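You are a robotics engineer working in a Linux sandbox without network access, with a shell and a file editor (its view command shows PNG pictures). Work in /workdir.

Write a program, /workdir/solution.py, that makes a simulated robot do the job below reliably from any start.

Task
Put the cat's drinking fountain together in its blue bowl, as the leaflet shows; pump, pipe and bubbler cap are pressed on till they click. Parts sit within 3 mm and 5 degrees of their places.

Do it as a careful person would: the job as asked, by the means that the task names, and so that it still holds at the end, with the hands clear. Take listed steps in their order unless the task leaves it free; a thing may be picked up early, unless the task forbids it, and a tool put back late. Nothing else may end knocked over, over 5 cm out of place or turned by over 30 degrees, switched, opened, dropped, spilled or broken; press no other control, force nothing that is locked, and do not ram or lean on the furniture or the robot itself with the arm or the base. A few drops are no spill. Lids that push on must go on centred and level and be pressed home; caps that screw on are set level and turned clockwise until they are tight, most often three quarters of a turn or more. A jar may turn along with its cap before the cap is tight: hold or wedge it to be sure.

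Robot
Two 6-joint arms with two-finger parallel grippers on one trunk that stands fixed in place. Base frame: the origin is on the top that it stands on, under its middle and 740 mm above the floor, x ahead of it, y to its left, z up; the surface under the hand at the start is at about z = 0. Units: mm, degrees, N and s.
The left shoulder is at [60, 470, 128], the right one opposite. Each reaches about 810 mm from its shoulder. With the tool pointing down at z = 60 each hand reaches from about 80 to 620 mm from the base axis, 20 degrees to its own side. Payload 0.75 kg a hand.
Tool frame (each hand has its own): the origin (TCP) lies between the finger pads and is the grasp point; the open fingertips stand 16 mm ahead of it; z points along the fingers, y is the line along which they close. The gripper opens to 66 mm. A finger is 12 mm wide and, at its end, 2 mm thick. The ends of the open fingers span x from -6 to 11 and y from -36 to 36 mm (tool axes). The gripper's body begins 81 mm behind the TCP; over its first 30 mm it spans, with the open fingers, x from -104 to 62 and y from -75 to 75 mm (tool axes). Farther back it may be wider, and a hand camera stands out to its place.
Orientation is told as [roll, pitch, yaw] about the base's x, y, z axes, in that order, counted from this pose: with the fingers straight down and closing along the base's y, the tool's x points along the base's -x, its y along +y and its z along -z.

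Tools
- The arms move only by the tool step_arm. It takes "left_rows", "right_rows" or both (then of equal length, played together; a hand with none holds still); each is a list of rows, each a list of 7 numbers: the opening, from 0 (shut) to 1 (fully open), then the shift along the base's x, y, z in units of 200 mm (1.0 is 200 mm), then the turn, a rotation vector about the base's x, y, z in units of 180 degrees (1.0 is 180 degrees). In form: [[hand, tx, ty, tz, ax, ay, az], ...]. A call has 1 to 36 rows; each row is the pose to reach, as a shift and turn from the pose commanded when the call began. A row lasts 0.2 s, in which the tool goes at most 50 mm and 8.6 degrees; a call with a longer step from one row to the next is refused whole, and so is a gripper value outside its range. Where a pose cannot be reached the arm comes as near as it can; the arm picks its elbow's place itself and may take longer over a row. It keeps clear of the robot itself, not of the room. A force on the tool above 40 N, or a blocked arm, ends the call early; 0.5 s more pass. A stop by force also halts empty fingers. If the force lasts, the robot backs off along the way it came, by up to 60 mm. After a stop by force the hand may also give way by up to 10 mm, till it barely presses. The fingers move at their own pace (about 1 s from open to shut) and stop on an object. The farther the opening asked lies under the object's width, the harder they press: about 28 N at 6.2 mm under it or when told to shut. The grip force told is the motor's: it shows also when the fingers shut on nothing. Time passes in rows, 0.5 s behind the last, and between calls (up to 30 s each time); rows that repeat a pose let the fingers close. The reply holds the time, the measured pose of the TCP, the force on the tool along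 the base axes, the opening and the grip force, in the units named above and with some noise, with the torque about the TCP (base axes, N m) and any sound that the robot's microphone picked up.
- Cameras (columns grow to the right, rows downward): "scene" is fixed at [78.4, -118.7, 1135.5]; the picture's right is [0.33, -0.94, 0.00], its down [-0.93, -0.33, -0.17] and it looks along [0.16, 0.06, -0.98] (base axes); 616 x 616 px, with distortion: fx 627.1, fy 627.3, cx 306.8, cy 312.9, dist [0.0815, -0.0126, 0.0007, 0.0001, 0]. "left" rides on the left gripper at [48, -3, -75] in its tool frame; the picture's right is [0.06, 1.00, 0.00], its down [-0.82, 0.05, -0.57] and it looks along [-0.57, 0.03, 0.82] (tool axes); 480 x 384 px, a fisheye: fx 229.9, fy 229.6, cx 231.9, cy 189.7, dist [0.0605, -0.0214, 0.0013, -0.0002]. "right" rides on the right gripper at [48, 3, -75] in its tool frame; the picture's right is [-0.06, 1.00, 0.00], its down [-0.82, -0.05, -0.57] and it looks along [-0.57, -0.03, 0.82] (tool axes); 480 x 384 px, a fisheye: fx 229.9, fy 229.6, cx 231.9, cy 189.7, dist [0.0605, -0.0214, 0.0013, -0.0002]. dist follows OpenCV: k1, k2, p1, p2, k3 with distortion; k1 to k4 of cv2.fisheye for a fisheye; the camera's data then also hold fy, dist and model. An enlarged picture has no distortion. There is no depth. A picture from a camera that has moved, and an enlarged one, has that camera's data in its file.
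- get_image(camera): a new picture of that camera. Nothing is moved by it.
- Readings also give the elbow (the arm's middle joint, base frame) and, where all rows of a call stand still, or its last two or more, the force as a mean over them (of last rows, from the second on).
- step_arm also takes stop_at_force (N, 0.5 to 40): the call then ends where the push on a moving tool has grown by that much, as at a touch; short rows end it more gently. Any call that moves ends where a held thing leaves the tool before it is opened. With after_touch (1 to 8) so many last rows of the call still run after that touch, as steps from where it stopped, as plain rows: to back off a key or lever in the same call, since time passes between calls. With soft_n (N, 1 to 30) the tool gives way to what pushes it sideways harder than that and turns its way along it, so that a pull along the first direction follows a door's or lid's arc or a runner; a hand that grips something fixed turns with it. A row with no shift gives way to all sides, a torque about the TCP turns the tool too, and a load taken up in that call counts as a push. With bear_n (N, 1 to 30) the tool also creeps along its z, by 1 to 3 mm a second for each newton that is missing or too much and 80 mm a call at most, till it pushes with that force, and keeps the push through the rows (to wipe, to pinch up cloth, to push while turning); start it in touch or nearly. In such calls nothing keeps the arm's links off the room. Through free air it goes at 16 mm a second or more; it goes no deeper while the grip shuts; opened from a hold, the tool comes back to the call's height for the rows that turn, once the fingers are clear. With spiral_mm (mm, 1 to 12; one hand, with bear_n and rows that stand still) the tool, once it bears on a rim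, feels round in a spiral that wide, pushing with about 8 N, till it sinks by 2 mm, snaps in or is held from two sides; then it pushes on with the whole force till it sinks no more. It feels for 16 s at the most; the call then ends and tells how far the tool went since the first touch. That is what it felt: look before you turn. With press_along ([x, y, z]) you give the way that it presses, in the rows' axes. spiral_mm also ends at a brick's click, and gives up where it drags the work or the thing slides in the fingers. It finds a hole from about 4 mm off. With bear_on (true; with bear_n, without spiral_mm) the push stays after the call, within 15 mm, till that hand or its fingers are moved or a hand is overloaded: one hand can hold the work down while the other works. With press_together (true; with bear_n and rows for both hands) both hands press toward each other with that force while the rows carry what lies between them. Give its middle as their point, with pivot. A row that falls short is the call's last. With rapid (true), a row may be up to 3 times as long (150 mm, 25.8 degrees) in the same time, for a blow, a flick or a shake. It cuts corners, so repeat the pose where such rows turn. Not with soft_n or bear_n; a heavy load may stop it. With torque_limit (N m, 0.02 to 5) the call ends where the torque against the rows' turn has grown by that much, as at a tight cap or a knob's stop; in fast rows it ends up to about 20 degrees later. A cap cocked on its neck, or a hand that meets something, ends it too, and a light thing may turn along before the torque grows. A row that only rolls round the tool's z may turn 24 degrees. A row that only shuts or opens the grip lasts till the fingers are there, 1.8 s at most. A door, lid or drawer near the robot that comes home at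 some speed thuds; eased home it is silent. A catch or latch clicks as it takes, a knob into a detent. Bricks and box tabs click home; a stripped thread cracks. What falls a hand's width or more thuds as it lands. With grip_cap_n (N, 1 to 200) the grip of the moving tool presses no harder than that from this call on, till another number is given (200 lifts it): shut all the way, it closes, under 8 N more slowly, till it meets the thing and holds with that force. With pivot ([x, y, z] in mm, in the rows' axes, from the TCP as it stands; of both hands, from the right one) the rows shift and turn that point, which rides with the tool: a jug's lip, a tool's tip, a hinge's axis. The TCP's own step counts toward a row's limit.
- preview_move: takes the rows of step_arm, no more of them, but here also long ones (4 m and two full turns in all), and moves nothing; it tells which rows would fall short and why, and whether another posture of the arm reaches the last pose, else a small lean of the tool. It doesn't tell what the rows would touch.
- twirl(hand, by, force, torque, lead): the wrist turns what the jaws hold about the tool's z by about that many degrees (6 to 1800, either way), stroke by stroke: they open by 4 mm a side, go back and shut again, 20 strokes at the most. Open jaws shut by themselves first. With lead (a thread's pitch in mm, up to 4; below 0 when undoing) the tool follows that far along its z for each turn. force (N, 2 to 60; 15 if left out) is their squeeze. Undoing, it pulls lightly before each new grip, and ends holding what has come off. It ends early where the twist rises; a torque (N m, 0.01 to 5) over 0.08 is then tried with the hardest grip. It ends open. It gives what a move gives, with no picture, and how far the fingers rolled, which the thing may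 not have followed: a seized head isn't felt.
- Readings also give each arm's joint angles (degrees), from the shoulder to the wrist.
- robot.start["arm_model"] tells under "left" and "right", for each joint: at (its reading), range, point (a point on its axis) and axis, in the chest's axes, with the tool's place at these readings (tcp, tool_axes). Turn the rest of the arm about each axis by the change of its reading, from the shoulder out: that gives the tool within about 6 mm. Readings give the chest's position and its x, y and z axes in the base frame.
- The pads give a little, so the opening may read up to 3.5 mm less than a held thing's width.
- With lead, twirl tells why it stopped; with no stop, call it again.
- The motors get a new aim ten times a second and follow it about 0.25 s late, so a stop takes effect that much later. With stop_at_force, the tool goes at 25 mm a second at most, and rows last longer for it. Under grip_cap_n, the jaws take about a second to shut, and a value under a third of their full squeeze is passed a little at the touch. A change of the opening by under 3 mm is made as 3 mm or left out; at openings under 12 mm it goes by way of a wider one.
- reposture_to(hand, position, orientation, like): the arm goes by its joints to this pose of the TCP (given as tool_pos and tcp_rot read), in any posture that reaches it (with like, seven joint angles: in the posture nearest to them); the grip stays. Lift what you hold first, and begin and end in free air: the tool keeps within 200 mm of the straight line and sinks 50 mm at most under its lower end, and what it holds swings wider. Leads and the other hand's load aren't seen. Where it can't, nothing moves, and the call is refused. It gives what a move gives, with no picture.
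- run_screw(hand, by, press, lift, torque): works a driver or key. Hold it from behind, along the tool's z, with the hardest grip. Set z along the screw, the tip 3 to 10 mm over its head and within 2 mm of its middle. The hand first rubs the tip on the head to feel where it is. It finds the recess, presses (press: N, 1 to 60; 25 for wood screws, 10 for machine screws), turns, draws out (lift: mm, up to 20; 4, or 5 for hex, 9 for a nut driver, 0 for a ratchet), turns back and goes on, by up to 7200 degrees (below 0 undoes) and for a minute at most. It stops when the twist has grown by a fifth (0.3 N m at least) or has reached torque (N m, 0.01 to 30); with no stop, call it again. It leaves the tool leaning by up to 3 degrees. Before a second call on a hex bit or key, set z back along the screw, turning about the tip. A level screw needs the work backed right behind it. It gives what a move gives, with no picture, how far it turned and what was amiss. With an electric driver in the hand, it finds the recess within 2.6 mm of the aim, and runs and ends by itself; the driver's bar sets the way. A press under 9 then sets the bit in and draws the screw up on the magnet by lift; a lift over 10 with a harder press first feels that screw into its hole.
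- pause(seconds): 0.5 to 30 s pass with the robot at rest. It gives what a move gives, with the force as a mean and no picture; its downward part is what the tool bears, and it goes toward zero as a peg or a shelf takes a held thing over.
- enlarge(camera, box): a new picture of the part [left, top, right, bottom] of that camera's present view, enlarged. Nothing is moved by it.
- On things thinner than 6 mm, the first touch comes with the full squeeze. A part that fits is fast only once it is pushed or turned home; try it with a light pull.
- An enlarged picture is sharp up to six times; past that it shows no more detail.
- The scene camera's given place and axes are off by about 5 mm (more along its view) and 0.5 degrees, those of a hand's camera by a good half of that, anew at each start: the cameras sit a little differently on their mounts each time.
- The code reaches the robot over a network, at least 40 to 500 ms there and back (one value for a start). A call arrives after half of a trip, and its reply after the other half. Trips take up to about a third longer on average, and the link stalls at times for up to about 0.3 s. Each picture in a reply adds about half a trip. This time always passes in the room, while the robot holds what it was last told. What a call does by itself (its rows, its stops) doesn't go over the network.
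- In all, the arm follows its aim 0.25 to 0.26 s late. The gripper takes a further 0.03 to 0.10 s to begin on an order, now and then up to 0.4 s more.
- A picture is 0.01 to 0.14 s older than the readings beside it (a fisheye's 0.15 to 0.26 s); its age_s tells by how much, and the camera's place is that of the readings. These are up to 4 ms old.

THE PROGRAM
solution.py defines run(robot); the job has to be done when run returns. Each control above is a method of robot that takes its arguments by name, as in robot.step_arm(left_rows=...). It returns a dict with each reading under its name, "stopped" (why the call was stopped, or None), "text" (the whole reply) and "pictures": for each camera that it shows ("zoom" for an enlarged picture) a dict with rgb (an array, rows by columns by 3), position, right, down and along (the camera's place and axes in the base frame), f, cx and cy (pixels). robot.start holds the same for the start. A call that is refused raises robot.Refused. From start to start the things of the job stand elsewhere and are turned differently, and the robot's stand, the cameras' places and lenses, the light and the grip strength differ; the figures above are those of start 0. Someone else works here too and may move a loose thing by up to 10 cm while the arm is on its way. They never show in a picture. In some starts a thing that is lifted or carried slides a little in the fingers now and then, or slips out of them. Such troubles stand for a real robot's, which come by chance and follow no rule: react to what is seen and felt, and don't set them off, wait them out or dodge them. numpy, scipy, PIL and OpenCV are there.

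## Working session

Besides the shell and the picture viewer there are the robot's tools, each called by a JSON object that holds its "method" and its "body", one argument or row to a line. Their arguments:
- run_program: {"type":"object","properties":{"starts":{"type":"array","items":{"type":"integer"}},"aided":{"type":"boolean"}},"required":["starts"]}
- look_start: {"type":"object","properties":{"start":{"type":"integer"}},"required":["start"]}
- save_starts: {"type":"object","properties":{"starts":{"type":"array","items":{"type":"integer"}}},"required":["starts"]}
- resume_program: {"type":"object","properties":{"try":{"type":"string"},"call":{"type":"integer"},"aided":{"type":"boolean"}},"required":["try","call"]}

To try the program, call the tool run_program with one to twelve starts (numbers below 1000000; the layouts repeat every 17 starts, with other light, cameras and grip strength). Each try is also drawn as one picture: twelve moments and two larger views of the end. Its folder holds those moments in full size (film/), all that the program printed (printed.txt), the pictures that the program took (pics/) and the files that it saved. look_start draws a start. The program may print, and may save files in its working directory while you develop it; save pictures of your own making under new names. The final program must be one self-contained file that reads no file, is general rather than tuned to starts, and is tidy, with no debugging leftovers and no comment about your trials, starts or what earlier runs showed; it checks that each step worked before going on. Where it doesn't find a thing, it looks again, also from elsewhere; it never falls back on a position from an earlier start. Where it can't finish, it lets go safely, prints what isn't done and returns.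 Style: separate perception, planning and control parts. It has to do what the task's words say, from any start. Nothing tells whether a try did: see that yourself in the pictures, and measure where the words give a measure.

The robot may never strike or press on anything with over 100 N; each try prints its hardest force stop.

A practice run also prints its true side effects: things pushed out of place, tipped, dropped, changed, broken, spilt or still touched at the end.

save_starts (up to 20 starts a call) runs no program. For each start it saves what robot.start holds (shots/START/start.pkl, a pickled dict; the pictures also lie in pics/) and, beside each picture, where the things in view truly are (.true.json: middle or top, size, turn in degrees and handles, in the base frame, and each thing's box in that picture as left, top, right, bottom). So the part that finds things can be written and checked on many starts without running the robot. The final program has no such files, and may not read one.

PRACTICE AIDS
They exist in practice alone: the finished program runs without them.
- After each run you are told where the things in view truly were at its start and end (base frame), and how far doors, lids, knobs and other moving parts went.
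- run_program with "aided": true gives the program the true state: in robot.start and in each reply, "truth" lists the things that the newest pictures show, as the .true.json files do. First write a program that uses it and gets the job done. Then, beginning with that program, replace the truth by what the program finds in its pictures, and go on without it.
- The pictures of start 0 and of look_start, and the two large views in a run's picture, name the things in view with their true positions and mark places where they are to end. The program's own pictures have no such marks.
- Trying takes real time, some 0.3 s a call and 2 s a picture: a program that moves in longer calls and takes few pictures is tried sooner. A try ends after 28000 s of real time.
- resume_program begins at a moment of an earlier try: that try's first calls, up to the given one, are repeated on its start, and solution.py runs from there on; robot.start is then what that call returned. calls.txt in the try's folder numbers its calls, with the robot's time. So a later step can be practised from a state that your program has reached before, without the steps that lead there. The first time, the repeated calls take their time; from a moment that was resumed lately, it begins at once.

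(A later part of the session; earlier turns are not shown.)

```bash
cd /workdir; cat src/k_arm.py src/l_scout.py
```

```text
# ======================================================================================
# Control: moving one arm precisely in spite of its soft joints, and taking its pictures.
# ======================================================================================

# Tolerances for steering: three shifts and three turns, in the base's axes.
ROUGH = np.array([1.5, 1.5, 2.0, 1.0, 1.0, 2.0])
PINCH = np.array([1.2, 1.2, 0.8, 1.5, 1.5, 3.0])
FINE = np.array([0.45, 0.45, 1.6, 1.2, 1.2, 6.0])
SLIDE = np.array([0.5, 0.5, 2.0, 0.8, 0.8, 3.0])


class Mishap(Exception):
    """Something went otherwise than planned, and the step needs a fresh look: what, and where."""

    def __init__(self, what, spot=None):
        super().__init__(what, spot)


class Arm:
    """One arm with its gripper and camera.

    A joint sags under its load and sticks within a band of friction. Each move allows for both,
    so the arm keeps track of where each joint's aim stands in its band: the slack.
    """

    SAG = np.array([0.0, 1.68, 1.54, 4.0, 3.3, 0.0])
    BAND = np.array([0.22, 0.09, 0.45, 0.10, 0.08, 0.33])
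    BAND_GROWTH = np.array([0.0, 0.93, 0.0, 2.0, 2.5, 0.0])
    SCATTER = np.array([0.13, 0.20, 0.28, 0.12, 0.17, 0.20])
    SOFTNESS = np.array([0.22, 0.22, 0.22, 0.54, 0.47, 0.54])  # degrees for a newton metre
    MOST_ROWS = 36

    def __init__(self, robot, side, world, sounds):
        self.robot, self.side, self.world, self.sounds = robot, side, world, sounds
        self.link, self.load = world.links[side], None
        self.q, self.slack, self.opening = None, np.zeros(6), FULL_OPENING
        self.read(robot.start)
        view = View(robot.start["pictures"][side])
        self.given_mount = view.pose = inverse(self.link.forward(self.q)) @ view.pose
        self.lens = view
        fingers = fit_model([view], Fingers(self.gap), pose(), [2.5, 2.5, 2.5, 0.01, 0.01, 0.01], tries=300)
        self.mount = inverse(fingers.pose) @ self.given_mount

    def read(self, reply):
        key = self.side + "_"
        tool = pose(reply[key + "tool_pos"],
                    Rotation.from_euler("xyz", reply[key + "tcp_rot"], degrees=True).as_matrix() @ TOOL_DOWN)
        q = np.delete(reply[key + "joint angles"], 2) * self.link.sense
        slopes = self.link.jacobian(q)
        q = q + np.linalg.solve(slopes.T @ slopes + 0.02 * np.eye(6), slopes.T @ difference(tool, self.link.forward(q)))
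        if self.q is not None:
            self.world.moved(self.side, q - self.q)
        self.q, self.gap, self.reply = q, reply[key + "finger_gap"], reply

    @property
    def tool(self):
        return self.world.tool(self.side, self.q)

    def band(self, q):
        return self.BAND + self.BAND_GROWTH * np.abs(self.link.loads(q))

    def aim(self, q, slack):
        return self.link.forward(q - self.SAG * self.link.loads(q) + slack)

    def send(self, changes, **options):
        """Plays rows of shifts and turns from the present aim, and tells whether they ran to their end."""
        rows = [[float(self.opening / FULL_OPENING), *map(float, change / [200, 200, 200, 180, 180, 180])]
                for change in changes]
        try:
            reply = self.robot.step_arm(**{self.side + "_rows": rows}, **options)
        except self.robot.Refused as refusal:
            raise Mishap(f"a move was refused ({refusal})") from refusal
        self.read(reply)
        self.sounds.update(re.findall(r"[a-z]+", str(reply.get("heard") or "")))
        if reply["stopped"] or reply.get("heard"): trace("   !!", self.side, reply["stopped"], reply.get("heard"), self.gap)  # dev
        if reply["stopped"]:
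            self.slack = np.zeros(6)
        if self.load and ("left the tool" in str(reply["stopped"]) or self.gap < 0.7 * HOLDS[self.load.kind].width):
            self.drop_load()
        return not reply["stopped"]

    def drop_load(self):
        kind, self.load = self.load.kind, None
        raise Mishap(f"the {kind} left the fingers", self.tool[:3, 3])

    def follow(self, route, shift=34, turn=7):
        """Takes the joints along a route of postures, easing into the last; joints at rest are relaxed."""
        path = spaced([self.q, *route], self.link, shift, turn)
        if np.linalg.norm(self.link.jacobian(path[-1]) @ (path[-1] - path[-2])) > 10:
            path[-1:] = [path[-2] + (path[-1] - path[-2]) * share for share in (0.6, 0.9, 1.0)]
        ways = np.sign(np.diff(path, axis=0).round(6))
        aims = [self.aim(self.q, self.slack)] + [self.aim(q, way * self.band(q)) for q, way in zip(path[1:], ways)]
        index = 1
        while index < len(aims):
            step = difference(aims[index], aims[index - 1])
            if np.linalg.norm(step[:3]) > 48 or np.linalg.norm(step[3:]) > 8.3:
                aims.insert(index, nudged(aims[index - 1], step / 2))
            else:
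                index += 1
        before = self.q
        for first in range(1, len(aims), self.MOST_ROWS):
            if not self.send([difference(aim, aims[first - 1]) for aim in aims[first:first + self.MOST_ROWS]]):
                return False
        band = self.band(self.q)
        slack = np.clip(ways[-1] * band + path[-1] - self.q, -band, band)
        self.slack = np.where((self.q - before) * ways[-1] > 1.0, ways[-1] * band, slack)
        return True

    def travel(self, tool):
        """Takes the tool to a pose by a route with room to spare, cutting no corners."""
        goal = None if tool is None else self.world.joints(self.side, tool)
        if goal is None:
            raise Mishap("a pose is out of reach")
        if not self.load and self.opening < self.gap - 4:
            self.grip(self.opening)
        hull = Hull(self.gap, self.load) if self.load else Hull(max(self.gap, self.opening))
        route = Space(self.world, self.side).route(self.q, goal, hull)
        for posture in route[1:]:
            ran = self.follow([posture])
            trace("travel", self.side, len(route), difference(self.link.forward(posture), self.link.forward(self.q)))  # dev
            if not ran or np.linalg.norm(difference(self.link.forward(posture), self.link.forward(self.q))[:3]) > 16:
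                self.world.blocked[self.side].append(posture)
                raise Mishap("the arm was held up on its way")

    def park(self):
        sign = np.sign(self.link.shoulder[1])
        tool = pose([300, 450 * sign, 280], tool_rotation(-10 * sign, 10))
        if np.linalg.norm(self.tool[:3, 3] - tool[:3, 3]) > 40:
            self.travel(tool)

    def rise(self, height):
        """Lifts the tool straight up."""
        self.steer(pose(), shifted(self.tool, UP * height), SLIDE, moves=1)

    def steer(self, frame, target, tolerance, moves=4):
        """Brings a frame that rides on the tool to a target, to within six tolerances if it can.

        Every joint that moves adds some scatter, so each move uses only the joints that are worth it.
        A move that falls far short has met something, and is the last. Returns what is left of the way.
        """
        for move in range(moves):
            now = self.tool @ frame
            way = difference(target, now) / tolerance
            if np.abs(way).max() <= 1 or move and np.linalg.norm((way * tolerance)[:3]) > 9:
                break
            slopes = carried(now[:3, 3] - self.tool[:3, 3]) @ self.link.jacobian(self.q) / tolerance[:, None]
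            best, change = way @ way, None
            for used in map(np.array, product((False, True), repeat=6)):
                step = np.zeros(6)
                step[used] = np.linalg.solve(slopes[:, used].T @ slopes[:, used] + 0.02 * np.eye(used.sum()),
                                             slopes[:, used].T @ way)
                cost = ((way - slopes @ step) ** 2).sum() + ((slopes * self.SCATTER * used) ** 2).sum() * 0.7
                if cost < best - 1e-6:
                    best, change = cost, step
            if change is None:
                break
            if not self.follow(self.straight(frame, change), shift=14, turn=4):
                break
        return difference(target, self.tool @ frame)

    def straight(self, frame, change):
        """Postures that keep the frame on the straight line along which a change of the joints starts."""
        start, used = self.tool @ frame, change != 0
        way = carried(start[:3, 3] - self.tool[:3, 3]) @ self.link.jacobian(self.q) @ change
        if np.abs(change).max() < 2:
            return [self.q + change]
        q, route, weights = self.q.copy(), [], np.array([1, 1, 1, 1.5, 1.5, 1.5])
        for share in np.linspace(0, 1, int(np.linalg.norm(way[:3]) / 14) + 2)[1:]:
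            for _ in range(3):
                tool = self.world.tool(self.side, q)
                now = tool @ frame
                slopes = (carried(now[:3, 3] - tool[:3, 3]) @ self.link.jacobian(q))[:, used] * weights[:, None]
                q[used] += np.linalg.solve(slopes.T @ slopes + 0.05 * np.eye(used.sum()),
                                           slopes.T @ (difference(nudged(start, way * share), now) * weights))
            route.append(q.copy())
        return route

    def grip(self, opening):
        """Moves the fingers and waits for them."""
        self.opening = opening
        if not self.send(np.zeros((3, 6))):
            self.send(np.zeros((3, 6)))

    def pinch(self, hold):
        """Closes on a soft part just far enough to feel it. The fingers make no short steps, so each try opens them."""
        for share in (1.0, 1.4, 1.8):
            if share > 1:
                self.grip(hold.width + 4)
            self.grip(hold.width - share * hold.pinch)
            trace("pinch", self.opening, self.gap, self.reply[self.side + "_gripper_force"])  # dev
            if self.reply[self.side + "_gripper_force"] >= 1.0:
                break

    def release(self):
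        """Opens the fingers a little way."""
        self.load = None
        self.grip(min(FULL_OPENING, self.gap + 9))

    def bear(self, force, seconds, **options):
        """Presses straight down with the force."""
        self.send(np.zeros((int(seconds / 0.2), 6)), bear_n=force, press_along=[0, 0, -1], **options)
        self.slack = self.band(self.q) * np.sign(np.linalg.lstsq(self.link.jacobian(self.q), -np.eye(6)[2],
                                                                 rcond=None)[0].round(2))

    def push(self, force):
        """Presses the held part down along its axis and no other way: each joint's aim leads as far as it gives."""
        slopes = carried(self.tool[:3, :3] @ self.load.pose[:3, 3]) @ self.link.jacobian(self.q)
        torques = -force * np.degrees(slopes[2]) / 1000
        slack = self.SOFTNESS * torques + self.band(self.q) * np.tanh(torques / 0.5)
        aims = [self.aim(self.q, self.slack + (slack - self.slack) * share) for share in (0, 0.3, 0.6, 0.9, 1, 1, 1)]
        before = self.q
        if self.send([difference(aim, aims[0]) for aim in aims[1:]]):
            self.slack = slack + before - self.q

    def look(self, points=None):
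        """A picture from the hand's camera; enlarged round the points, if any are given."""
        if points is None:
            picture = self.robot.get_image(camera=self.side)["pictures"][self.side]
        else:
            pixels = self.lens.pixels(apply(inverse(self.tool @ self.mount), points))
            low, high = np.maximum(pixels.min(0), 0), np.minimum(pixels.max(0), self.lens.size)
            half = np.clip((high - low).max() / 2 + 8, 45, 160)
            middle = np.clip((low + high) / 2, half, self.lens.size - half)
            box = [int(value) for value in np.r_[middle - half, middle + half]]
            picture = self.robot.enlarge(camera=self.side, box=box)["pictures"]["zoom"]
        view = View(picture)
        camera = self.link.forward(self.q) @ self.given_mount
        view.side, view.q = self.side, self.q
        view.mount = self.mount @ pose(rotation=camera[:3, :3].T @ view.pose[:3, :3])
        self.world.place_view(view)
        Fingers(self.gap).blank(view, view.mount)
        return view


# ======================================================================================
# Looking about: using the hands' cameras to keep the world up to date.
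# ======================================================================================

# Places of the left hand over the table (x, y, heading, lean); the right hand's are their mirror images.
LOOKOUTS = (((330, 170, -10, -8), (170, 200, 10, -10), (450, 400, 0, 0)),
            ((230, 130, -65, -8), (400, 240, -55, 0), (400, 260, 45, 0), (290, 400, -20, -15)))
LOOKOUT_HEIGHT = 310.0
# Shares of a thing's edges that must show: if it was just seen there, if it is expected, if not, and to look no more.
GLIMPSED, FOUND, RECOGNISED, CLEAR = 0.28, 0.38, 0.5, 0.62


def slipped_poses(load):
    """Poses to which a held part may have swung and slid; a long one swings far, but not up into the hand."""
    shape = SHAPES[load.kind]
    swing, slides = (96, (0, -9, 9)) if shape.height > 4 * shape.radius else (40, (0,))
    places = [PINCH_POINT @ pose(rotation=rot_y(pivot)) @ inverse(PINCH_POINT) @ load.pose @ pose(UP * slide)
              for pivot, slide in product(range(-swing, swing + 1, 8), slides)]
    middle = UP * shape.height / 2
    return [place for place in places if apply(place, middle)[2] > apply(load.pose, middle)[2] - 15]


class Scout:
    """Finds the things, and checks on them from close by."""

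    def __init__(self, world, arms, kinds):
        self.world, self.arms, self.needed = world, arms, Counter(kinds)
        self.fountain = Thing("bowl", pose())
        self.oriented = set()

    def missing(self):
        loads = [arm.load for arm in self.arms.values() if arm.load]
        return self.needed - Counter(thing.kind for thing in self.world.things + loads)

    def known(self, kind):
        return [thing for thing in self.world.things if thing.kind == kind]

    def other(self, arm):
        return next(other for other in self.arms.values() if other is not arm)

    def fit(self, view, thing, tries=200):
        """The thing's edges fitted to a view, near where it is expected."""
        screens = [(other.model, other.pose) for other in self.world.things if other is not thing]
        screens += [(arm.load.model, arm.tool @ arm.load.pose) for arm in self.arms.values()
                    if arm.load and arm.load.model is not thing.model]
        fit = fit_model([view], thing.model, thing.pose, self.world.expected_spread(view, thing), screens, tries)
        snap(view, [(thing.model, fit.pose)], screens)  # dev
        trace("fit", thing.kind, "%.2f" % fit.support, fit.count, difference(fit.pose, thing.pose), fit.pose[:3, 3])  # dev
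        return fit

    def observe(self, view, thing):
        """Corrects the world by a view of a known thing, and tells whether the thing was there."""
        fit = self.fit(view, thing)
        return fit.support > FOUND and self.world.update(view, thing, fit)

    def observe_again(self, view, thing, enough=FOUND):
        """Like observe, for a thing that may have been pushed since it was last seen."""
        for shift, turn, needed in ((1.5, 2, enough), (8, 8, RECOGNISED)):
            self.world.doubt(thing, thing.play(shift, turn))
            fit = self.fit(view, thing)
            if fit.support > needed and self.world.update(view, thing, fit):
                return True
        return False

    def fit_load(self, view, load, place, shift, turn, squeeze=None, tries=150):
        """A held part's edges fitted to its hand's view, near a place in the fingers."""
        model = Pinched(SHAPES[load.kind], unit(place[1, :3] * [1, 1, 0]), squeeze) if squeeze else load.model
        rows = np.kron(np.eye(2), place[:3, :3].T) @ carried(place[:3, 3] - PINCH_POINT[:3, 3])
        rows = rows * [shift, 0.3 + shift / 2, shift, 0.8 + turn / 2, turn, 0.8 + turn / 2]
        screens = [(thing.model, thing.pose) for thing in self.world.things if thing is self.fountain]
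        return fit_model([view], model, view.tool @ place, rows @ rows.T, screens, tries)

    def fit_slipped(self, arm):
        """The best fits of a held part that may have swung and slid far in the fingers."""
        load, places = arm.load, slipped_poses(arm.load)
        view = arm.look(np.vstack([load.model.corners(arm.tool @ place) for place in places]))
        for count in (4, 2, 2):
            fits = sorted((self.fit_load(view, load, place, 3, 4) for place in places), key=lambda fit: -fit.support)
            places = [inverse(view.tool) @ fit.pose for fit in fits[:count]]
        snap(view, [(load.model, fits[0].pose)])  # dev
        return fits

    def check_load(self, arm, view):
        """Measures how the held part sits in the fingers. Tells whether that could be made out."""
        load, hold = arm.load, HOLDS[arm.load.kind]
        fit, *wider = (self.fit_load(view, load, load.pose, *doubt, hold.pinch) for doubt in ((0.8, 1.6), (4, 6)))
        if fit.count < 60:
            return True
        if max(fit.support, wider[0].support) < CLEAR and not hold.soft:
            wider += self.fit_slipped(arm)
        best = max(wider, key=lambda option: option.support * (option.count > 60))
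        if best.support > max(fit.support + 0.08, FOUND * (not hold.soft)):
            fit = best
        if hold.soft:
            fits = [self.fit_load(view, load, inverse(view.tool) @ fit.pose, 1.5, 1.6, share * hold.pinch, tries=30)
                    for share in (0.35, 0.7, 1.0, 1.25, 1.5)]
            trace("squeeze", ["%.2f" % f.support for f in fits])  # dev
            fit = max(fits, key=lambda option: option.support)
        snap(view, [(load.model, fit.pose)])  # dev
        trace("load", load.kind, "%.2f %.2f" % (fit.support, best.support), len(wider), fit.count, difference(fit.pose, view.tool @ load.pose), arm.gap)  # dev
        if hold.soft and fit.support < 0.2:
            arm.drop_load()
        if not hold.soft and fit.support < FOUND:
            return False
        load.pose = inverse(view.tool) @ fit.pose
        return True

    def watch_load(self, view, arm):
        """Corrects the holding arm's errors by the other hand's view of its load."""
        thing = Thing(arm.load.kind, arm.tool @ arm.load.pose, arm.load.model)
        self.world.add(thing, [0.3, 0.3, 0.3, 0.4, 0.4, 1.0], holder=arm)
        self.observe(view, thing)
        self.world.remove(thing)

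    def locate(self, view, shape, groups):
        """Finds a part in the fountain near one of the poses; later groups serve only while nothing is clear.

        The very first pose is the one to be expected. Returns the part's pose in the fountain, or None.
        """
        fountain, part, best, score = self.fountain, Model([(shape, pose())]), None, FOUND + 0.07
        for rank, group in enumerate(groups):
            for index, (place, spread) in enumerate(group):
                fit = fit_model([view], part, fountain.pose @ place, spread, [(fountain.model, fountain.pose)], 250)
                place = inverse(fountain.pose) @ fit.pose
                trace("     locate", rank, index, "%.2f" % fit.support, fit.count, six_of(place))  # dev
                twin = any(body is shape and np.linalg.norm((at - place)[:3, 3]) < 10
                           for body, at in fountain.model.bodies)
                if fit.count > 30 and not twin and fit.support > score:
                    best, score = place, fit.support + 0.06 * (rank == index == 0)
            if score > CLEAR:
                break
        if best is not None: snap(view, [(part, fountain.pose @ best)], [(fountain.model, fountain.pose)])  # dev
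        trace("inspect %.2f" % score, rank, None if best is None else six_of(best))  # dev
        return best

    def identify(self, arm, guesses):
        """Takes a closer look at a blob. Returns the view, the best guess and its fit."""
        view = arm.look(np.vstack([thing.corners for thing in guesses]))
        fits = []
        for thing in guesses:
            self.world.add_sighted(thing, view)
            fits.append(self.fit(view, thing, tries=150))
            self.world.remove(thing)
        return (view, *max(zip(guesses, fits), key=lambda pair: pair[1].support))

    def discover(self, arm, overview, wanted, known):
        """Looks through the overview's blobs for wanted kinds of things; yields view, thing and fit for each."""
        tried = set()
        while True:
            free = overview.open_table(self.world, known)
            blob = next((blob for blob in overview.blobs(free) if blob.tobytes() not in tried), None)
            if blob is None:
                return
            tried.add(blob.tobytes())
            guesses = overview.guesses(blob, free, self.fountain.model)
            if any(thing.kind in wanted() for thing in guesses):
                view, thing, fit = self.identify(arm, guesses)
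                if fit.support > RECOGNISED and thing.kind in wanted():
                    yield view, thing, fit

    def take_in(self, view, thing, fit):
        if thing.kind == "bowl":
            if self.fountain in self.world.things:
                return self.world.update(view, self.fountain, fit)
            self.fountain.pose, thing = thing.pose, self.fountain
        self.world.add_sighted(thing, view)
        taken = self.world.update(view, thing, fit)
        trace("FOUND", thing.kind, taken, thing.pose[:3, 3])  # dev
        if not taken:
            self.world.remove(thing)
        return taken

    def recheck(self, overview):
        """Drops the things that don't show where they should. Returns those of them that may be there after all."""
        doubtful = []
        for thing in list(self.world.things):
            in_sight = overview.at(overview.view.clear, thing.corners).mean()
            if in_sight > 0.7 and not self.observe(overview.view, thing):
                self.world.remove(thing)
                if in_sight < 1 or overview.not_wood[overview.view.cover(thing.corners)].mean() > 0.3:
                    doubtful.append(thing)
        return doubtful

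    def examine(self, arm, overviews):
        """Brings the world in line with what the hand sees from where it is."""
        overview = Overview(arm.look())
        if arm not in self.oriented:
            if not any(self.take_in(*found) for found in self.discover(arm, overview, lambda: ["bowl"], [])):
                return
            self.oriented.add(arm)
        self.world.place_view(overview.view)
        doubtful = self.recheck(overview)
        if overviews is not None:
            overviews.append(overview)
            for earlier in overviews:
                self.world.place_view(earlier.view)
            self.world.leaflet = find_leaflet(overviews)
            trace("leaflet", None if self.world.leaflet is None else six_of(self.world.leaflet))  # dev
        for found in self.discover(arm, overview, self.missing, self.world.things):
            self.take_in(*found)
            self.world.place_view(overview.view)
        for thing in doubtful:
            gaps = [np.linalg.norm(other.corners.mean(0) - thing.corners.mean(0)) for other in self.world.things]
            if self.missing()[thing.kind] and min(gaps, default=np.inf) > 30:
                self.world.add_resting(thing)

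    def lookouts(self, spot):
        """Arms with free hands, and poses for them: first over the spot, if there is one, then all about."""
        arms = [arm for arm in self.arms.values() if not arm.load]
        if spot is not None:
            arms.sort(key=lambda arm: np.linalg.norm(arm.link.shoulder - spot))
            for slant, arm in product((8, 30), arms):
                yield arm, viewpoint(self.world, arm.side, spot * [1, 1, 0], 340, slant)
        for group, arm in product(LOOKOUTS * 2, arms):
            sign = np.sign(arm.link.shoulder[1])
            for x, y, heading, lean in group:
                yield arm, pose([x, y * sign, LOOKOUT_HEIGHT], tool_rotation(heading * sign, lean))

    def search(self, kind=None, spot=None):
        """Looks about till a part of the kind is known; with no kind, till the leaflet and all parts are."""
        overviews = None if kind else []
        for arm, tool in self.lookouts(spot):
            if tool is None:
                continue
            self.other(arm).park()
            arm.travel(tool)
            self.examine(arm, overviews)
            if self.known(kind) if kind else len(overviews) >= 5 and not self.missing():
                return
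```

```bash
cd /workdir; cat src/h_plan.py; cat dev/aid.py; cat dev/sol_dev.py; cat dev/t29.py
```

```text
# ======================================================================================
# Planning: room for the arm, grasps and routes.
# ======================================================================================

def block_points(corners, spacing):
    """Points on the faces of a block, from its 2 x 2 x 2 corners."""
    corners = np.array(corners, float).reshape(2, 2, 2, 3)
    lengths = [np.linalg.norm(np.diff(corners, axis=axis), axis=3).max() for axis in range(3)]
    steps = np.array(list(product(*(np.linspace(0, 1, int(length / spacing) + 2) for length in lengths))))
    steps = steps[(steps % 1 == 0).any(1)]
    return np.einsum("ni,nj,nk,ijkc->nc", *(np.stack([1 - t, t], 1) for t in steps.T), corners)


def finger_points(lower, upper, spacing):
    """Points on a piece of finger between two (x range, y range, z) sections."""
    return block_points([(x, y, z) for xs, ys, z in (lower, upper) for x in xs for y in ys], spacing)


class Hull:
    """Points on the gripper, in the tool's frame, each with the room that it must be given."""

    FINGER = np.vstack([finger_points(((-3.5, 8.5), (0, 2), 16), ((-10, 12), (2, 8), -2), 3.5),
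                        finger_points(((-10, 12), (2, 8), -2), ((-25, 24), (6, 25), -40), 6),
                        finger_points(((-25, 27), (6, 29), -40), ((-33, 27), (7, 38), -81), 7)])
    BODY = np.vstack([block_points(list(product(*ranges)), 16) for ranges in (
        ((-38, 38), (-75, 75), (-115, -81)),
        ((36, 62), (-16, 16), (-95, -64)),
        ((-104, -38), (-25, 25), (-115, -81)),
        ((-130, -50), (-25, 25), (-160, -115)))])

    def __init__(self, gap, load=None, caution=1.0):
        self.points = np.vstack([*Fingers(gap).both(self.FINGER), self.BODY])
        self.room = caution * np.interp(-self.points[:, 2], [-16, 0, 40, 81], [0.5, 2, 5, 9])
        if load is not None:
            rims = np.vstack([circle(r, z, int(8 + r / 2)) for r, z in SHAPES[load.kind].start])
            self.points = np.vstack([self.points, apply(load.pose, rims)])
            self.room = np.r_[self.room, np.zeros(len(rims))]


WALL_Y = 615.0


def column_distance(points, centre, radius, height):
    return np.maximum(np.hypot(points[:, 0] - centre[0], points[:, 1] - centre[1]) - radius, points[:, 2] - height)


def leaflet_distance(points, place):
    """Distance to the wedge that the leaflet fills; its origin is the middle of its front edge."""
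    x, y, z = apply(inverse(place), points).T
    lean = np.radians(LEAFLET_LEAN)
    beyond = np.stack([z * np.sin(lean) - x * np.cos(lean), np.abs(y) - LEAFLET_WIDTH / 2,
                       z - LEAFLET_HEIGHT, x - LEAFLET_DEPTH])
    return np.where(beyond.max(0) > 0, np.linalg.norm(np.maximum(beyond, 0), axis=0), beyond.max(0))


class Space:
    """Tells how much room an arm has in a posture."""

    AMPLE = 30.0

    def __init__(self, world, side, ignore=None):
        self.world, self.side, self.link = world, side, world.links[side]
        self.bodies = [(shape, thing.pose @ place) for thing in world.things if thing is not ignore
                       for shape, place in thing.model.bodies]
        self.columns = fixed_columns(world)

    def clearance(self, points, room, skim):
        above = np.where(skim & (points[:, 2] > room), np.inf, points[:, 2])
        distance = np.minimum(above, WALL_Y - np.abs(points[:, 1]))
        for column in self.columns:
            distance = np.minimum(distance, column_distance(points, *column))
        if self.world.leaflet is not None:
            distance = np.minimum(distance, leaflet_distance(points, self.world.leaflet) - np.clip(room, 2, 8))
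        least = min(self.AMPLE, (distance - room).min())
        for shape, place in self.bodies:
            local = apply(inverse(place), points)
            near = column_distance(local, (0, 0), shape.radius, shape.height) - room < least
            if near.any():
                least = min(least, (shape.distance(local[near]) - room[near]).min())
        return least

    def room(self, q, hull, skim=False):
        """The least room to spare; with skim, the table counts only where it would be touched."""
        tool, joints, _ = self.link.frames(q)
        bend = joints[0] + (rot_z(q[0]) @ rot_y(q[1]))[:, 2] * self.link.upper
        spine = np.vstack([bend, np.linspace(joints[2], joints[3], 8), apply(tool, np.outer([-165, -135], UP))])
        return self.clearance(np.vstack([apply(tool, hull.points), spine]),
                              np.r_[hull.room, [48.0] * len(spine)], skim)

    def strain(self, q):
        """A cost for a stretched or once blocked arm, a straight wrist and joints near their stops; inf beyond."""
        if q is None:
            return np.inf
        margins = np.minimum(q - self.link.limits[:, 0], self.link.limits[:, 1] - q)
        margins = np.r_[margins, (q[2] - UPPER_ARM_BEND - 10) / 2, q[4] - 12]
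        blocked = any(np.abs(q - posture).max() < 12 for posture in self.world.blocked[self.side])
        return np.inf if margins.min() < 4 else (np.maximum(0, 1 - margins / 22) ** 2).sum() * 6 + 20 * blocked

    def cost(self, tool, hull, heights):
        """What speaks against taking the tool straight through these heights over a pose."""
        postures = [self.link.solve(shifted(tool, UP * height)) for height in heights]
        strain = max(self.strain(q) for q in postures)
        if strain == np.inf or np.abs(postures[-1] - postures[0]).max() > 90:
            return np.inf
        least = np.inf
        for q in postures:
            least = min(least, self.room(q, hull, skim=True))
            if least < 0:
                return np.inf
        return strain + 3 * max(0, 1 - least / 8) ** 2

    def route(self, start, goal, hull):
        """Postures that lead from start to goal with room to spare, or with the most that is found."""
        def raised(q, height):
            higher = self.link.solve(shifted(self.link.forward(q), UP * height))
            near = self.strain(higher) < np.inf and np.abs(higher - q).max() < 90
            return higher if near else q - [0, height / 8, 0, 0, 0, 0]

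        def folded(q):
            return np.array([q[0], min(q[1], -20), 85, q[3] / 2, np.clip(q[4], 30, 100), q[5]])

        routes = [[start, goal]]
        for height in (50, 110, 180, 260):
            first, last = raised(start, height), raised(goal, height)
            routes += [[start, first, goal], [start, last, goal], [start, first, last, goal]]
        routes.append([start, raised(start, 60), folded(start), folded(goal), raised(goal, 60), goal])
        ends = self.room(start, hull), self.room(goal, hull)
        best, best_lack = None, np.inf
        for route in routes:
            path = spaced(route, self.link, 20, 8)
            steps = np.arange(len(path))
            needed = np.minimum(np.minimum(ends[0] + 3 * steps, ends[1] + 3 * steps[::-1]) - 1, 22)
            lack = -np.inf
            for q, need in zip(path, needed):
                room = self.room(q, hull)
                lack = max(lack, need - room + 3 * max(0, min(*ends, 10) - 1 - room))
                if lack >= best_lack:
                    break
            if lack < best_lack:
                best, best_lack = route, lack
            if best_lack <= 0:
                break
        return best


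def spaced(route, link, shift, turn):
    """Postures along a route, so close that the tool's steps keep within the shift and the turn."""
    path = [route[0]]
    for a, b in zip(route, route[1:]):
        speeds = np.abs([link.jacobian(q) @ (b - a) for q in np.linspace(a, b, 5)])
        count = max(np.linalg.norm(speeds[:, :3], axis=1).max() / shift,
                    np.linalg.norm(speeds[:, 3:], axis=1).max() / turn)
        path += list(np.linspace(a, b, int(count) + 2)[1:])
    return path


class Hold:
    """How a part is taken: the fingertips' height on it and its width there.

    A soft part is only pinched a little, to keep it round, and is pushed down with the fingers at the tamp opening.
    """

    def __init__(self, height, width, pinch=None, tamp=None):
        self.height, self.width, self.pinch, self.tamp, self.soft = height, width, pinch, tamp, pinch is not None
        self.opening, self.release = min(FULL_OPENING, width + min(16, width / 2)), min(FULL_OPENING, width + 8)


HOLDS = {"pump": Hold(16, 44), "sleeve": Hold(11, 59, 2.2, 50), "pipe": Hold(72, 18), "tray": Hold(12, 30),
         "pod": Hold(8.5, 40), "dish": Hold(7, 32), "ring": Hold(2.8, 32, 1.4, 23), "cup": Hold(11.5, 58),
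         "cap": Hold(7, 32)}
HOVER = 55.0
CAUTIONS = (1.0, 0.6, 0.25, 0.05)  # shares of the usual room round the gripper, to be tried in turn


class Grasp:
    """A part, an arm, the tool's pose in the part's frame, and the part's poses where it is taken and left."""

    def __init__(self, thing, side, grip, source, target, cost):
        self.thing, self.side, self.grip = thing, side, grip
        self.source, self.target, self.cost = source, target, cost


def grip_pose(kind, angle):
    """The tool in a standing part's frame, leaning by the angle, with its lowest corner at the hold's height."""
    lean = np.radians(abs(angle))
    height = HOLDS[kind].height + 2 * np.cos(lean) + 6 * np.sin(lean)
    return pose(UP * height, tool_rotation(0, angle)) @ inverse(PINCH_POINT)


def lying_grip_pose(kind, angle, height, roll):
    """The tool in a lying part's frame, at an angle to its axis and rolled about it, just clear of the table."""
    lean, slant = np.radians(abs(abs(angle) - 90)), np.radians(abs(roll))
    axis = apply(lying(kind, 0), UP * height)[2]
    corner = min(7.0, (axis - 1.5 - (HOLDS[kind].opening / 2 + 2) * np.sin(slant)) / np.cos(slant))
    depth = (corner - 6 * np.sin(lean)) / np.cos(lean)
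    return pose(UP * height, tool_rotation(roll, angle)) @ pose([-2.5, 0, depth - FINGERTIP])


def grips(kind, source, target):
    """Poses of the tool in the part's frame that may suit both its poses, each with its cost, the cheapest first."""
    height = HOLDS[kind].height
    if not is_lying(source):
        options = [(grip_pose(kind, lean), (lean / 18) ** 2) for lean in range(-36, 43, 6)]
    elif not is_lying(target):
        options = [(lying_grip_pose(kind, angle, height, 0), cost)
                   for angle, cost in ((-63, 0), (-55, 0.3), (-70, 0.8), (-47, 1.5), (-75, 2))]
    else:
        places = (height, 0), (SHAPES[kind].height - height, 0), (SHAPES[kind].height - 8, 3)
        options = [(lying_grip_pose(kind, end * (90 + lean), place, roll), cost + abs(lean) / 18 + abs(roll) / 4)
                   for lean, end, (place, cost), roll in product(range(-54, 55, 9), (1, -1), places, range(-30, 31, 6))]
    return sorted(options, key=lambda option: option[1])


def spins_for(place, spacing):
    """The turns of a part about its own axis to choose from; a lying part has its x straight up or down."""
    if is_lying(place):
        return bearing(place[2, :2]) + np.array([0, 180])
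    return np.arange(0, 360, spacing)


def best_pose(space, places, grip, hull, heights, spacing=15):
    """Of the part's possible poses, with all their spins, the one that suits the grip best."""
    options = []
    for place in places:
        for spin in spins_for(place, spacing):
            part = spun(place, spin)
            q = space.link.solve(part @ grip)
            if space.strain(q) < np.inf:
                options.append((space.strain(q) + (q[3] / 90) ** 2 + 0.3 * (q[5] / 120) ** 2, part))
    best = (np.inf, None)
    for awkward, part in sorted(options, key=lambda option: option[0]):
        if awkward >= best[0]:
            break
        q = space.link.solve(part @ grip)
        cost = space.cost(part @ grip, hull, heights) - space.strain(q) + awkward
        if cost < best[0]:
            best = (cost, part)
    return best


def plan_grasp(world, thing, targets, rise, caution=1.0, ignore=None):
    """The best way to bring a part to one of the targets, which it enters from the rise above."""
    wide, narrow = Hull(HOLDS[thing.kind].opening, caution=caution), Hull(HOLDS[thing.kind].release)
    best = None
    for (grip, cost), side in product(grips(thing.kind, thing.pose, targets[0]), SIDES):
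        if best and cost >= best.cost:
            break
        space = Space(world, side, ignore or thing)
        taking, source = best_pose(space, [thing.pose], grip, wide, (0, 20, HOVER))
        if best and cost + taking >= best.cost or source is None:
            continue
        leaving, target = best_pose(space, targets, grip, narrow, (0, rise / 2, rise + 25))
        if target is not None and (best is None or cost + taking + leaving < best.cost):
            best = Grasp(thing, side, grip, source, target, cost + taking + leaving)
    return best


def resting_places(world, thing, standing):
    """Poses for a part on free patches of the table, roomy and near ones first; a lying part points to a shoulder."""
    here = thing.corners.mean(0) * [1, 1, 0]
    spots = np.array([here, *product(range(200, 480, 45), range(-360, 361, 45), [0])])
    space, options = Space(world, SIDES[0], thing), []
    for spot in spots:
        shoulder = min((link.shoulder for link in world.links.values()), key=lambda at: np.linalg.norm(at - spot))
        stance = pose() if standing else lying(thing.kind, bearing(shoulder - spot))
        place = shifted(stance, spot - thing.model.corners(stance).mean(0) * [1, 1, 0])
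        corners = thing.model.corners(place) + UP
        room = space.clearance(np.vstack([corners, (corners + spot + UP) / 2]), np.zeros(2 * len(corners)), skim=True)
        if room > 4:
            options.append((np.linalg.norm(spot - here) + 30 * max(0, 28 - room), place))
    return [place for _, place in sorted(options, key=lambda option: option[0])]


def plan_detour(world, thing, targets, rise, caution):
    """A way to put a part down elsewhere, so that it can then be brought to one of the targets."""
    def leads_on(place):
        onward = plan_grasp(world, Thing(thing.kind, place), targets, rise, ignore=thing)
        return onward and onward.cost < 4

    for standing in [False] * is_lying(thing.pose) + [True]:
        places = list(islice(filter(leads_on, resting_places(world, thing, standing)[:30]), 5))
        grasp = places and plan_grasp(world, thing, places, 20, caution)
        if grasp:
            return grasp
    return None


def plan_fetch(world, things, targets, rise):
    """The best grasp on one of like things, with less room if need be, and whether it leads right to a target."""
    for caution in CAUTIONS:
        grasps = [plan_grasp(world, thing, targets, rise, caution) for thing in things]
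        if any(grasps):
            return min(filter(None, grasps), key=lambda grasp: grasp.cost), True
        detour = plan_detour(world, things[0], targets, rise, caution)
        if detour:
            return detour, False
    return None, False


def viewpoint(world, side, point, distance, slant):
    """A pose of the tool with room round it, from which its camera sees the point at about that slant."""
    space, hull = Space(world, side), Hull(FULL_OPENING)
    best = (np.inf, None)
    for turn, lean, farther in product((0, 25, -25, 50, -50, 80, -80), (0, -9, 9, -18, 18), (0, 70)):
        cost = (turn / 60) ** 2 + (lean / 10) ** 2 + farther / 25
        if cost < best[0]:
            rotation = tool_rotation(bearing(point - space.link.shoulder) + turn, slant + lean - SIGHT_ANGLE)
            tool = pose(point, rotation) @ pose(-CAMERA_PLACE - rot_y(-SIGHT_ANGLE)[:, 2] * (distance + farther))
            q = space.link.solve(tool)
            cost += space.strain(q)
            if cost < best[0] and space.room(q, hull) > 20:
                best = (cost, tool)
    return best[1]
from lib import *
import os, builtins
import lib
_out=open('trace.txt','w'); _n=[0]; _robot=[None]
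def trace(*a):
    print(*[np.round(x,1) if isinstance(x,np.ndarray) else x for x in a],file=_out); _out.flush()
def snap(view,items,screens=()):
    os.makedirs('snap',exist_ok=True); _n[0]+=1
    im=draw(view,items,1,screens=screens); cv2.putText(im,str(_n[0]),(4,20),0,0.7,(0,0,255),2); cv2.imwrite(f'snap/{_n[0]:03d}.jpg',im,[1,92]); print('   #%d'%_n[0],file=_out,end=' ')
def extra(r):
    return [l for l in r['text'].split('\n') if not l.startswith(('left_','right_','chest','time_s','left joints','right joints'))]
def truth(arm,kind):
    T=arm.reply.get('truth') or []
    if not T: return
    trace('   truth',[(short(t),t['centre'],t['tilt'],t['foot_top_z']) for t in T if short(t) in (kind,'bowl')])
lib.trace,lib.snap,lib.extra,lib.truth=trace,snap,extra,truth
import sys; sys.path.insert(0,'/workdir/dev')
from aid import *
import traceback
def run(robot):
    try: Job(Log(robot)).run()
    except Exception: print(traceback.format_exc()[-900:])
# bias of the alignment along the hand's heading, from the truth lines
from lib import *
import glob,re,ast,collections
S=collections.defaultdict(list)
for d in sorted(sum((glob.glob('../runs/%s_*'%r) for r in sys.argv[1].split(',')),[])):
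    if not glob.glob(d+'/trace.txt'): continue
    L=open(d+'/trace.txt').read().split('\n'); R=[r for m,k,r in read_log(d) if r.get('truth')]
    for i,l in enumerate(L):
        if l.startswith('====='): kind,side,lean=l.split()[1:4]; first=True; ld=None
        if ' load ' in l and ld is None: ld=np.array(re.search(r'\[(.*)\]',l)[1].split(),float)
        if l.startswith('aligned') and first and L[i+1].startswith('   truth'):
            first=False; left=np.array(re.search(r'\[(.*)\]',l)[1].split(),float); T=ast.literal_eval(L[i+1][9:])
            b=[t for t in T if t[0]=='bowl']; p=[t for t in T if t[0]==kind]
            if kind=='pod' or not b or not p: continue
            b,p=b[0],p[0]
            r=next((r for r in R if any(short(t)==kind and t['centre']==p[1] for t in r['truth'])),None)
            X=read_pose(r,side)[:3,0]; h=unit([-X[0],-X[1],0]); n=np.cross(UP,h)
            st=[s for s in STEPS if s.kind==kind][0]
            e=np.array(p[1])-b[1]+left[:3]; e[2]=p[1][2]-(st.height+st.rise+4+SHAPES[kind].height/2)+left[2]
            ent=next(x for x in L[i:] if x.startswith('entered') or x.startswith('MISHAP') or x.startswith('====='))
            en=np.array(re.search(r'\[(.*?)\]',ent)[1].split(),float) if ent.startswith('entered') else np.full(6,np.nan)
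            S[kind].append((int(lean),e@h,e@n,e[2],left[:3]@h,en[2],np.linalg.norm(en[3:5]),d[8:]))
for k,v in S.items():
    A=np.array([x[:7] for x in v]); print(k,len(v),'along %.2f+-%.2f across %.2f+-%.2f z %.2f+-%.2f'%(A[:,1].mean(),A[:,1].std(),A[:,2].mean(),A[:,2].std(),A[:,3].mean(),A[:,3].std()))
    if k=='ring':
        for l in np.unique(A[:,0]):
            B=A[A[:,0]==l]; print('   lean',l,len(B),B[:,1:4].mean(0),'entered z',B[:,5].round(0),'tilt',B[:,6].round(0))
        print(np.c_[A[:,1]-A[:,4],A[:,2],A[:,5],A[:,6]][np.argsort(A[:,1]-A[:,4])].T.round(1))
```

```bash
cd /workdir/dev; OMP_NUM_THREADS=1 python t29.py 016,018,021,022,026 2>&1 | tail -30; cd ..; for d in runs/026_*; do echo "== $d"; awk '/^===== ring/{p=1} /^===== cup/{p=0} p' $d/trace.txt | grep -E '^(=====|aligned|entered|tamped|MISHAP|pinch|inspect)|inspect|!!' | cut -c1-120; done | head -150
```

```text
pump 41 along 0.58+-0.71 across 0.31+-0.57 z -0.43+-0.47
sleeve 41 along -0.40+-0.57 across -0.00+-0.41 z 0.84+-0.42
pipe 40 along -0.08+-0.71 across 0.03+-0.72 z -0.63+-0.54
tray 40 along -0.15+-0.51 across 0.11+-0.47 z -0.09+-0.40
dish 40 along 0.51+-0.83 across -0.52+-0.74 z -0.47+-0.43
ring 42 along -1.06+-0.80 across 0.19+-0.64 z 1.50+-0.89
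   lean -6.0 3 [-1.51  0.38  3.4 ] entered z [-6. -4. -6.] tilt [6. 4. 5.]
   lean 0.0 6 [-0.4   0.44  1.5 ] entered z [-4. -3. -3. -6. -6. -5.] tilt [ 8.  9. 11. 12.  1.  6.]
   lean 6.0 17 [-1.04  0.01  1.32] entered z [-5. -6. -3. -1. -6. -6. -7. -0. -2. -3. -4. -6. -3. -8. -1. -6. -6.] tilt [ 7.  8.  8.  4.  9.  7.  2.  8.  9. 11.  5.  4.  6.  5.  8. 10.  0.]
   lean 12.0 7 [-1.05  0.17  1.54] entered z [-3. -1. -1. -6. -4. -0. -4.] tilt [11.  5.  3.  1.  7.  6.  1.]
   lean 18.0 8 [-1.41  0.36  1.29] entered z [-4. -4. -0. -6. -6. -5. -5. -2.] tilt [11.  8.  3. 12. 11. 26. 15.  4.]
   lean 24.0 1 [-1.2   0.14  0.1 ] entered z [-6.] tilt [11.]
[[-3.2 -2.9 -2.7 -2.6 -2.2 -2.2 -2.2 -2.2 -2.2 -2.2 -1.9 -1.8 -1.7 -1.7 -1.7 -1.4 -1.4 -1.4 -1.4 -1.4 -1.4 -1.4 -1.4 -0.9 -0.9 -0.9 -0.9 -0.5 -0.5 -0.3 -0.3  0.   0.   0.   0.   0.   0.   0.   0.5
   0.5  0.7  0.9]
 [ 0.1 -1.2  0.7  1.6  0.7  0.2 -0.1 -0.2  0.1  0.3 -0.7  1.2  1.   1.4  1.3  0.1  0.  -0.6 -0.  -0.3 -0.6  0.3 -0.2  0.6 -0.3  0.4  0.6  0.2 -1.2  1.1  0.9 -0.3 -0.1 -0.1  0.3  0.   0.1 -0.1  0.8
   0.2  0.4 -0.5]
 [-5.9 -5.2 -6.1 -4.1 -5.7 -2.5 -0.3 -1.4 -5.2 -4.  -5.9 -5.9 -5.6 -6.1 -3.7 -6.3 -2.5 -5.6 -3.2 -5.4 -5.6 -0.8 -0.5 -5.8 -6.  -0.4 -0.7 -4.5 -6.4 -3.1 -1.1 -3.3 -4.1 -4.8 -3.6 -7.6 -2.6 -6.6 -2.8
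  -3.  -3.9 -5.7]
 [ 5.6  7.1  5.1  7.   7.5  8.7  5.9  3.9 25.6  0.8  0.4  8.5 10.8  0.9 10.9 10.6  3.5  3.7 11.2 15.1 10.   4.5  3.  11.9  9.2  8.2  2.8  4.8  0.6  9.5  7.8 11.4  7.9  5.6  8.5  4.6  6.2  2.1 10.6
   7.9  3.7 11.7]]
cup 40 along 0.41+-0.77 across -0.03+-0.55 z -0.15+-0.34
cap 40 along 0.76+-0.88 across -0.11+-0.64 z -0.77+-0.35
== runs/026_start3000
===== ring left 18 2.1 450.1
pinch 30.6 29.4 2.5
aligned [-0.1  0.2  1.2 -0.3 -0.3  0. ]
entered [-0.1  1.4 -5.6  9.7  4.7  0.8] [-0.6, 0.1, 1.2] 29.7
aligned [ 1.  -0.9  3.6  1.7  0.6  3. ]
entered [ 1.2 -1.8  1.3 -4.3 -1.4  0.6] [-1.9, 4.3, -1.6] 30.6
tamped [ -0.5   0.8 -12.   -1.8  -0.1  -2.8] 22.5 [5.5, -9.6, 0.9]
   #152 inspect 0.69 0 [ -0.4  -0.1  94.6   0.1   0.  -60. ]
== runs/026_start3001
===== ring left 6 0.6 463.1
pinch 30.6 31.0 0.6
pinch 30.04 30.5 1.1
aligned [-0.1  0.2 -0.3 -0.4 -0.1  1.7]
entered [ 0.7  0.8 -7.6  2.6  3.8  0.1] [-2.0, 6.9, 0.3] 30.7
aligned [ 0.9  0.1 -2.8 -0.4 -1.2  1.5]
entered [-0.5  1.3 -8.4 -0.9 -2.2  2.6] [0.6, -1.4, 2.8] 31.0
aligned [ 0.1 -0.4 -1.4 -1.4 -1.1  1.1]
entered [-0.3  0.  -0.2 -3.1 -2.1  0.4] [4.2, -7.6, 0.1] 31.0
tamped [-1.1  2.2 -4.   0.6  0.1  0.4] 22.8 [2.2, -2.9, 0.9]
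tamped [ 0.2  0.3 -3.3  1.3  0.5 -0.2] 22.8 [2.9, -3.6, 7.1]
   #147 inspect 0.76 0 [  -0.1   -0.1   94.7    0.3    0.2 -150. ]
== runs/026_start3002
===== ring right 6 2.7 511.9
pinch 30.6 31.0 0.1
pinch 30.04 30.5 1.3
aligned [-0.  -0.1  1.3  0.2 -0.1 -0.9]
entered [ 0.7  1.2 -1.1  7.1 -3.3 -1.7] [0.0, -0.6, 0.9] 30.8
tamped [-0.2  0.7 -1.2  0.1 -0.2 -0.7] 22.8 [1.2, 3.7, 1.4]
tamped [-0.3 -0.8 -2.8 -0.2 -0.2 -0.7] 22.8 [1.0, -0.1, 7.0]
   #183 inspect 0.75 0 [   0.    -0.    95.7   -0.1   -0.2 -165. ]
== runs/026_start3003
===== ring left 0 0.6 455.9
pinch 30.6 29.4 3.2
aligned [ 0.4  0.  -0.1 -1.1 -1.1  1.6]
entered [ 0.4  0.4 -6.1  0.2 -0.9  0.4] [3.8, -6.0, 3.0] 29.4
aligned [ 0.2 -0.3  0.2 -0.1 -0.8  0.5]
entered [ 0.5  0.4 -2.3  2.1  0.9  1.5] [-1.2, 2.9, -0.2] 30.3
tamped [ 0.7  0.6 -1.  -0.2 -0.   0.7] 22.8 [-0.4, -0.5, 2.8]
tamped [ 0.6 -0.2 -1.1  0.4  0.4  0.5] 22.8 [2.6, -3.7, 6.6]
   #163 inspect 0.69 0 [ -0.6  -0.2  94.7   0.   -0.1 -30. ]
== runs/026_start3004
===== ring left 6 0.6 541.1
pinch 30.6 29.7 3.0
aligned [-0.5  0.3 -0.1  0.3  0.3  0.7]
entered [-0.7  0.8 -5.6  8.4  5.4 -2.9] [-1.1, 3.1, 2.2] 29.5
   !! left stopped in row 2 (left hand): the held thing left the tool; the commanded pose is now the measured one None 3
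MISHAP ('the ring left the fingers', array([309.19,  27.03, 148.91]))
   #157 inspect 0.73 0 [  -0.4    0.2   95.1    0.4   -0.  -105. ]
== runs/026_start3005
===== ring left 18 1.6 488.2
pinch 30.6 29.2 3.1
aligned [ 0.1 -0.3  1.5 -0.6  0.1 -0. ]
entered [ 0.1  1.4 -5.2 23.5 10.2  1.4] [-0.8, 1.0, 2.1] 30.4
aligned [ 1.9 -3.6  8.9 11.6  7.7  1.3]
entered [-0.6  1.8 -4.9 16.9 10.2  1.6] [-1.9, 2.3, 3.7] 30.4
aligned [ 3.1 -4.4 16.1 14.2  8.9  3. ]
entered [ -1.6   4.7 -10.8  14.4   8.8   2.5] [-0.4, -1.2, 6.6] 30.4
MISHAP ('the ring did not find its way in', None)
===== ring left 18 1.6 571.7
pinch 30.6 28.9 2.4
aligned [-0.2  0.4 -0.3 -0.5 -0.1  0.1]
entered [-0.   0.3 -5.4 13.9  5.8  0.5] [-3.6, 4.3, 2.4] 29.6
aligned [ -1.8   2.5 -12.    4.7   3.7  -1.8]
entered [-0.4  1.2 -7.2 11.4  9.4 -3.9] [0.6, -1.1, 10.6] 30.0
aligned [  1.3  -0.9  17.   10.8   7.7 -11.1]
entered [  0.6   0.6  -4.8  12.9   8.1 -13.3] [2.8, -3.5, 0.4] 30.0
MISHAP ('the ring did not find its way in', None)
===== ring left 18 1.6 651.8
pinch 30.6 28.9 2.2
aligned [ 0.   0.6 -1.4 -0.7 -0.1  0.7]
entered [ 0.3 -0.3 -2.5 -2.3 -2.7  2.1] [3.4, -5.8, 2.3] 29.6
tamped [-0.2  0.4 -1.3  0.8 -0.5  2.8] 22.6 [2.6, -3.1, 2.7]
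tamped [-0.2  0.1 -0.6 -1.  -1.3  3.7] 22.6 [-1.2, 0.2, 1.6]
   #176 inspect 0.72 0 [-0.1  0.  95.2  0.  -0.2 45. ]
== runs/026_start3006
===== ring left 0 0.6 476.4
pinch 30.6 30.8 0.9
pinch 30.04 30.4 1.4
aligned [-0.5  0.7 -0.7 -1.4 -1.  -2.2]
entered [-0.2  0.2 -4.8  4.3  3.6 -1.9] [4.0, -7.3, 1.0] 30.8
aligned [-0.1 -0.4  0.5 -1.   0.5  2.5]
entered [ 0.8 -1.5 -5.7 -7.3 -3.2  0.8] [-1.0, 0.0, 1.9] 31.5
aligned [-0.3  0.1  1.2  2.2  0.7 -0.4]
entered [-0.5  0.7  0.6 -3.1 -2.2 -1.2] [-1.2, 1.7, 3.6] 31.5
tamped [ 0.6 -1.5 -0.7  0.3 -0.2 -0.2] 22.4 [0.8, -1.9, 1.6]
tamped [ 0.3  0.6 -1.3 -0.8 -1.2 -0.3] 22.4 [0.2, 1.3, 4.6]
   #151 inspect 0.70 0 [   0.1   -0.2   95.7    0.1    0.3 -105. ]
== runs/026_start3007
===== ring left 12 0.9 587.0
pinch 30.6 29.3 3.4
aligned [ 0.8 -1.2 -0.1 -0.3 -0.6  1.8]
entered [ 0.3  0.9 -4.1  5.7  4.   3.1] [-2.0, 2.0, 1.1] 30.0
tamped [ 0.7  1.3 -5.6 -0.  -0.   0.2] 23.3 [-2.7, 3.5, 0.6]
tamped [-0.8  2.1 -3.2  0.1  0.3  0.3] 23.3 [2.9, -3.1, 2.5]
   #159 inspect 0.76 0 [-0.5 -0.5 94.8  0.  -0.1 -0. ]
== runs/026_start3008
===== ring left 6 0.6 438.3
pinch 30.6 29.5 2.9
aligned [ 0.7 -0.2 -1.1 -1.6 -1.1 -1.2]
entered [-1.4  1.2 -5.9 -0.4  0.1 -0.7] [3.1, -6.0, 2.3] 29.5
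aligned [0.4 0.1 0.4 0.1 0.2 0.3]
entered [-0.5 -0.2 -3.9  5.2  4.3 -0.1] [-1.3, 1.0, 1.3] 30.2
tamped [-0.5  1.7 -5.5 -0.2  0.7  0.3] 23.5 [0.6, -0.1, 1.5]
tamped [ 0.5  0.1 -1.6 -0.5  0.5  0.6] 23.5 [1.2, -2.5, 2.2]
   #163 inspect 0.78 0 [  0.5   0.7  94.2  -0.1  -0.  -15. ]
== runs/026_start3009
===== ring left 12 1.0 443.6
pinch 30.6 29.4 2.6
aligned [ 0.4 -1.2  1.4  0.6 -0.1 -1. ]
entered [ 0.3 -0.5 -0.3  5.5  2.1 -0.7] [-0.2, -0.2, 2.5] 30.7
tamped [ 0.4 -0.8 -2.3  0.1 -0.4  0.9] 22.9 [1.9, -3.4, 1.0]
tamped [ 0.1 -0.8  0.8  0.1 -0.4  0.3] 22.9 [2.8, -5.2, 2.0]
   #161 inspect 0.75 0 [  -0.1    0.8   94.    -0.2    0.1 -105. ]
== runs/026_start3010
===== ring left 12 1.2 438.1
pinch 30.6 29.4 2.9
aligned [ 0.1 -0.1  0.7 -1.1 -0.7 -0.6]
entered [-0.3 -0.3 -4.   0.8 -0.  -1.5] [-0.1, 0.8, 1.7] 30.5
tamped [-0.2 -0.2 -1.   0.5  0.   0.4] 22.6 [1.9, -2.1, 0.9]
tamped [-0.3 -0.8 -0.8 -1.3 -1.1 -1. ] 22.6 [-0.3, 0.7, 1.2]
   #148 inspect 0.86 0 [  0.4  -0.3  94.   -0.1   0.2 -30. ]
== runs/026_start3011
===== ring right 24 3.7 505.9
pinch 30.6 31.1 0.2
pinch 30.04 30.2 0.2
pinch 29.48 28.6 2.7
aligned [ 0.2  0.1  1.1  0.7 -0.2 -1.3]
entered [-0.3 -0.2 -6.3 -9.3  5.1 -1.1] [-4.5, -7.4, 4.1] 29.1
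aligned [ 0.5  0.6  1.6 -4.2  1.2  1. ]
entered [ 0.7  0.9 -4.1 -2.5  0.9 -0. ] [0.0, -0.4, 1.4] 30.8
tamped [  2.1   0.5 -10.9  -3.2   1.1   0. ] 22.7 [-2.7, -5.7, -0.3]
   #152 inspect 0.74 0 [  0.2  -0.   95.2  -0.2   0.2 -30. ]
```

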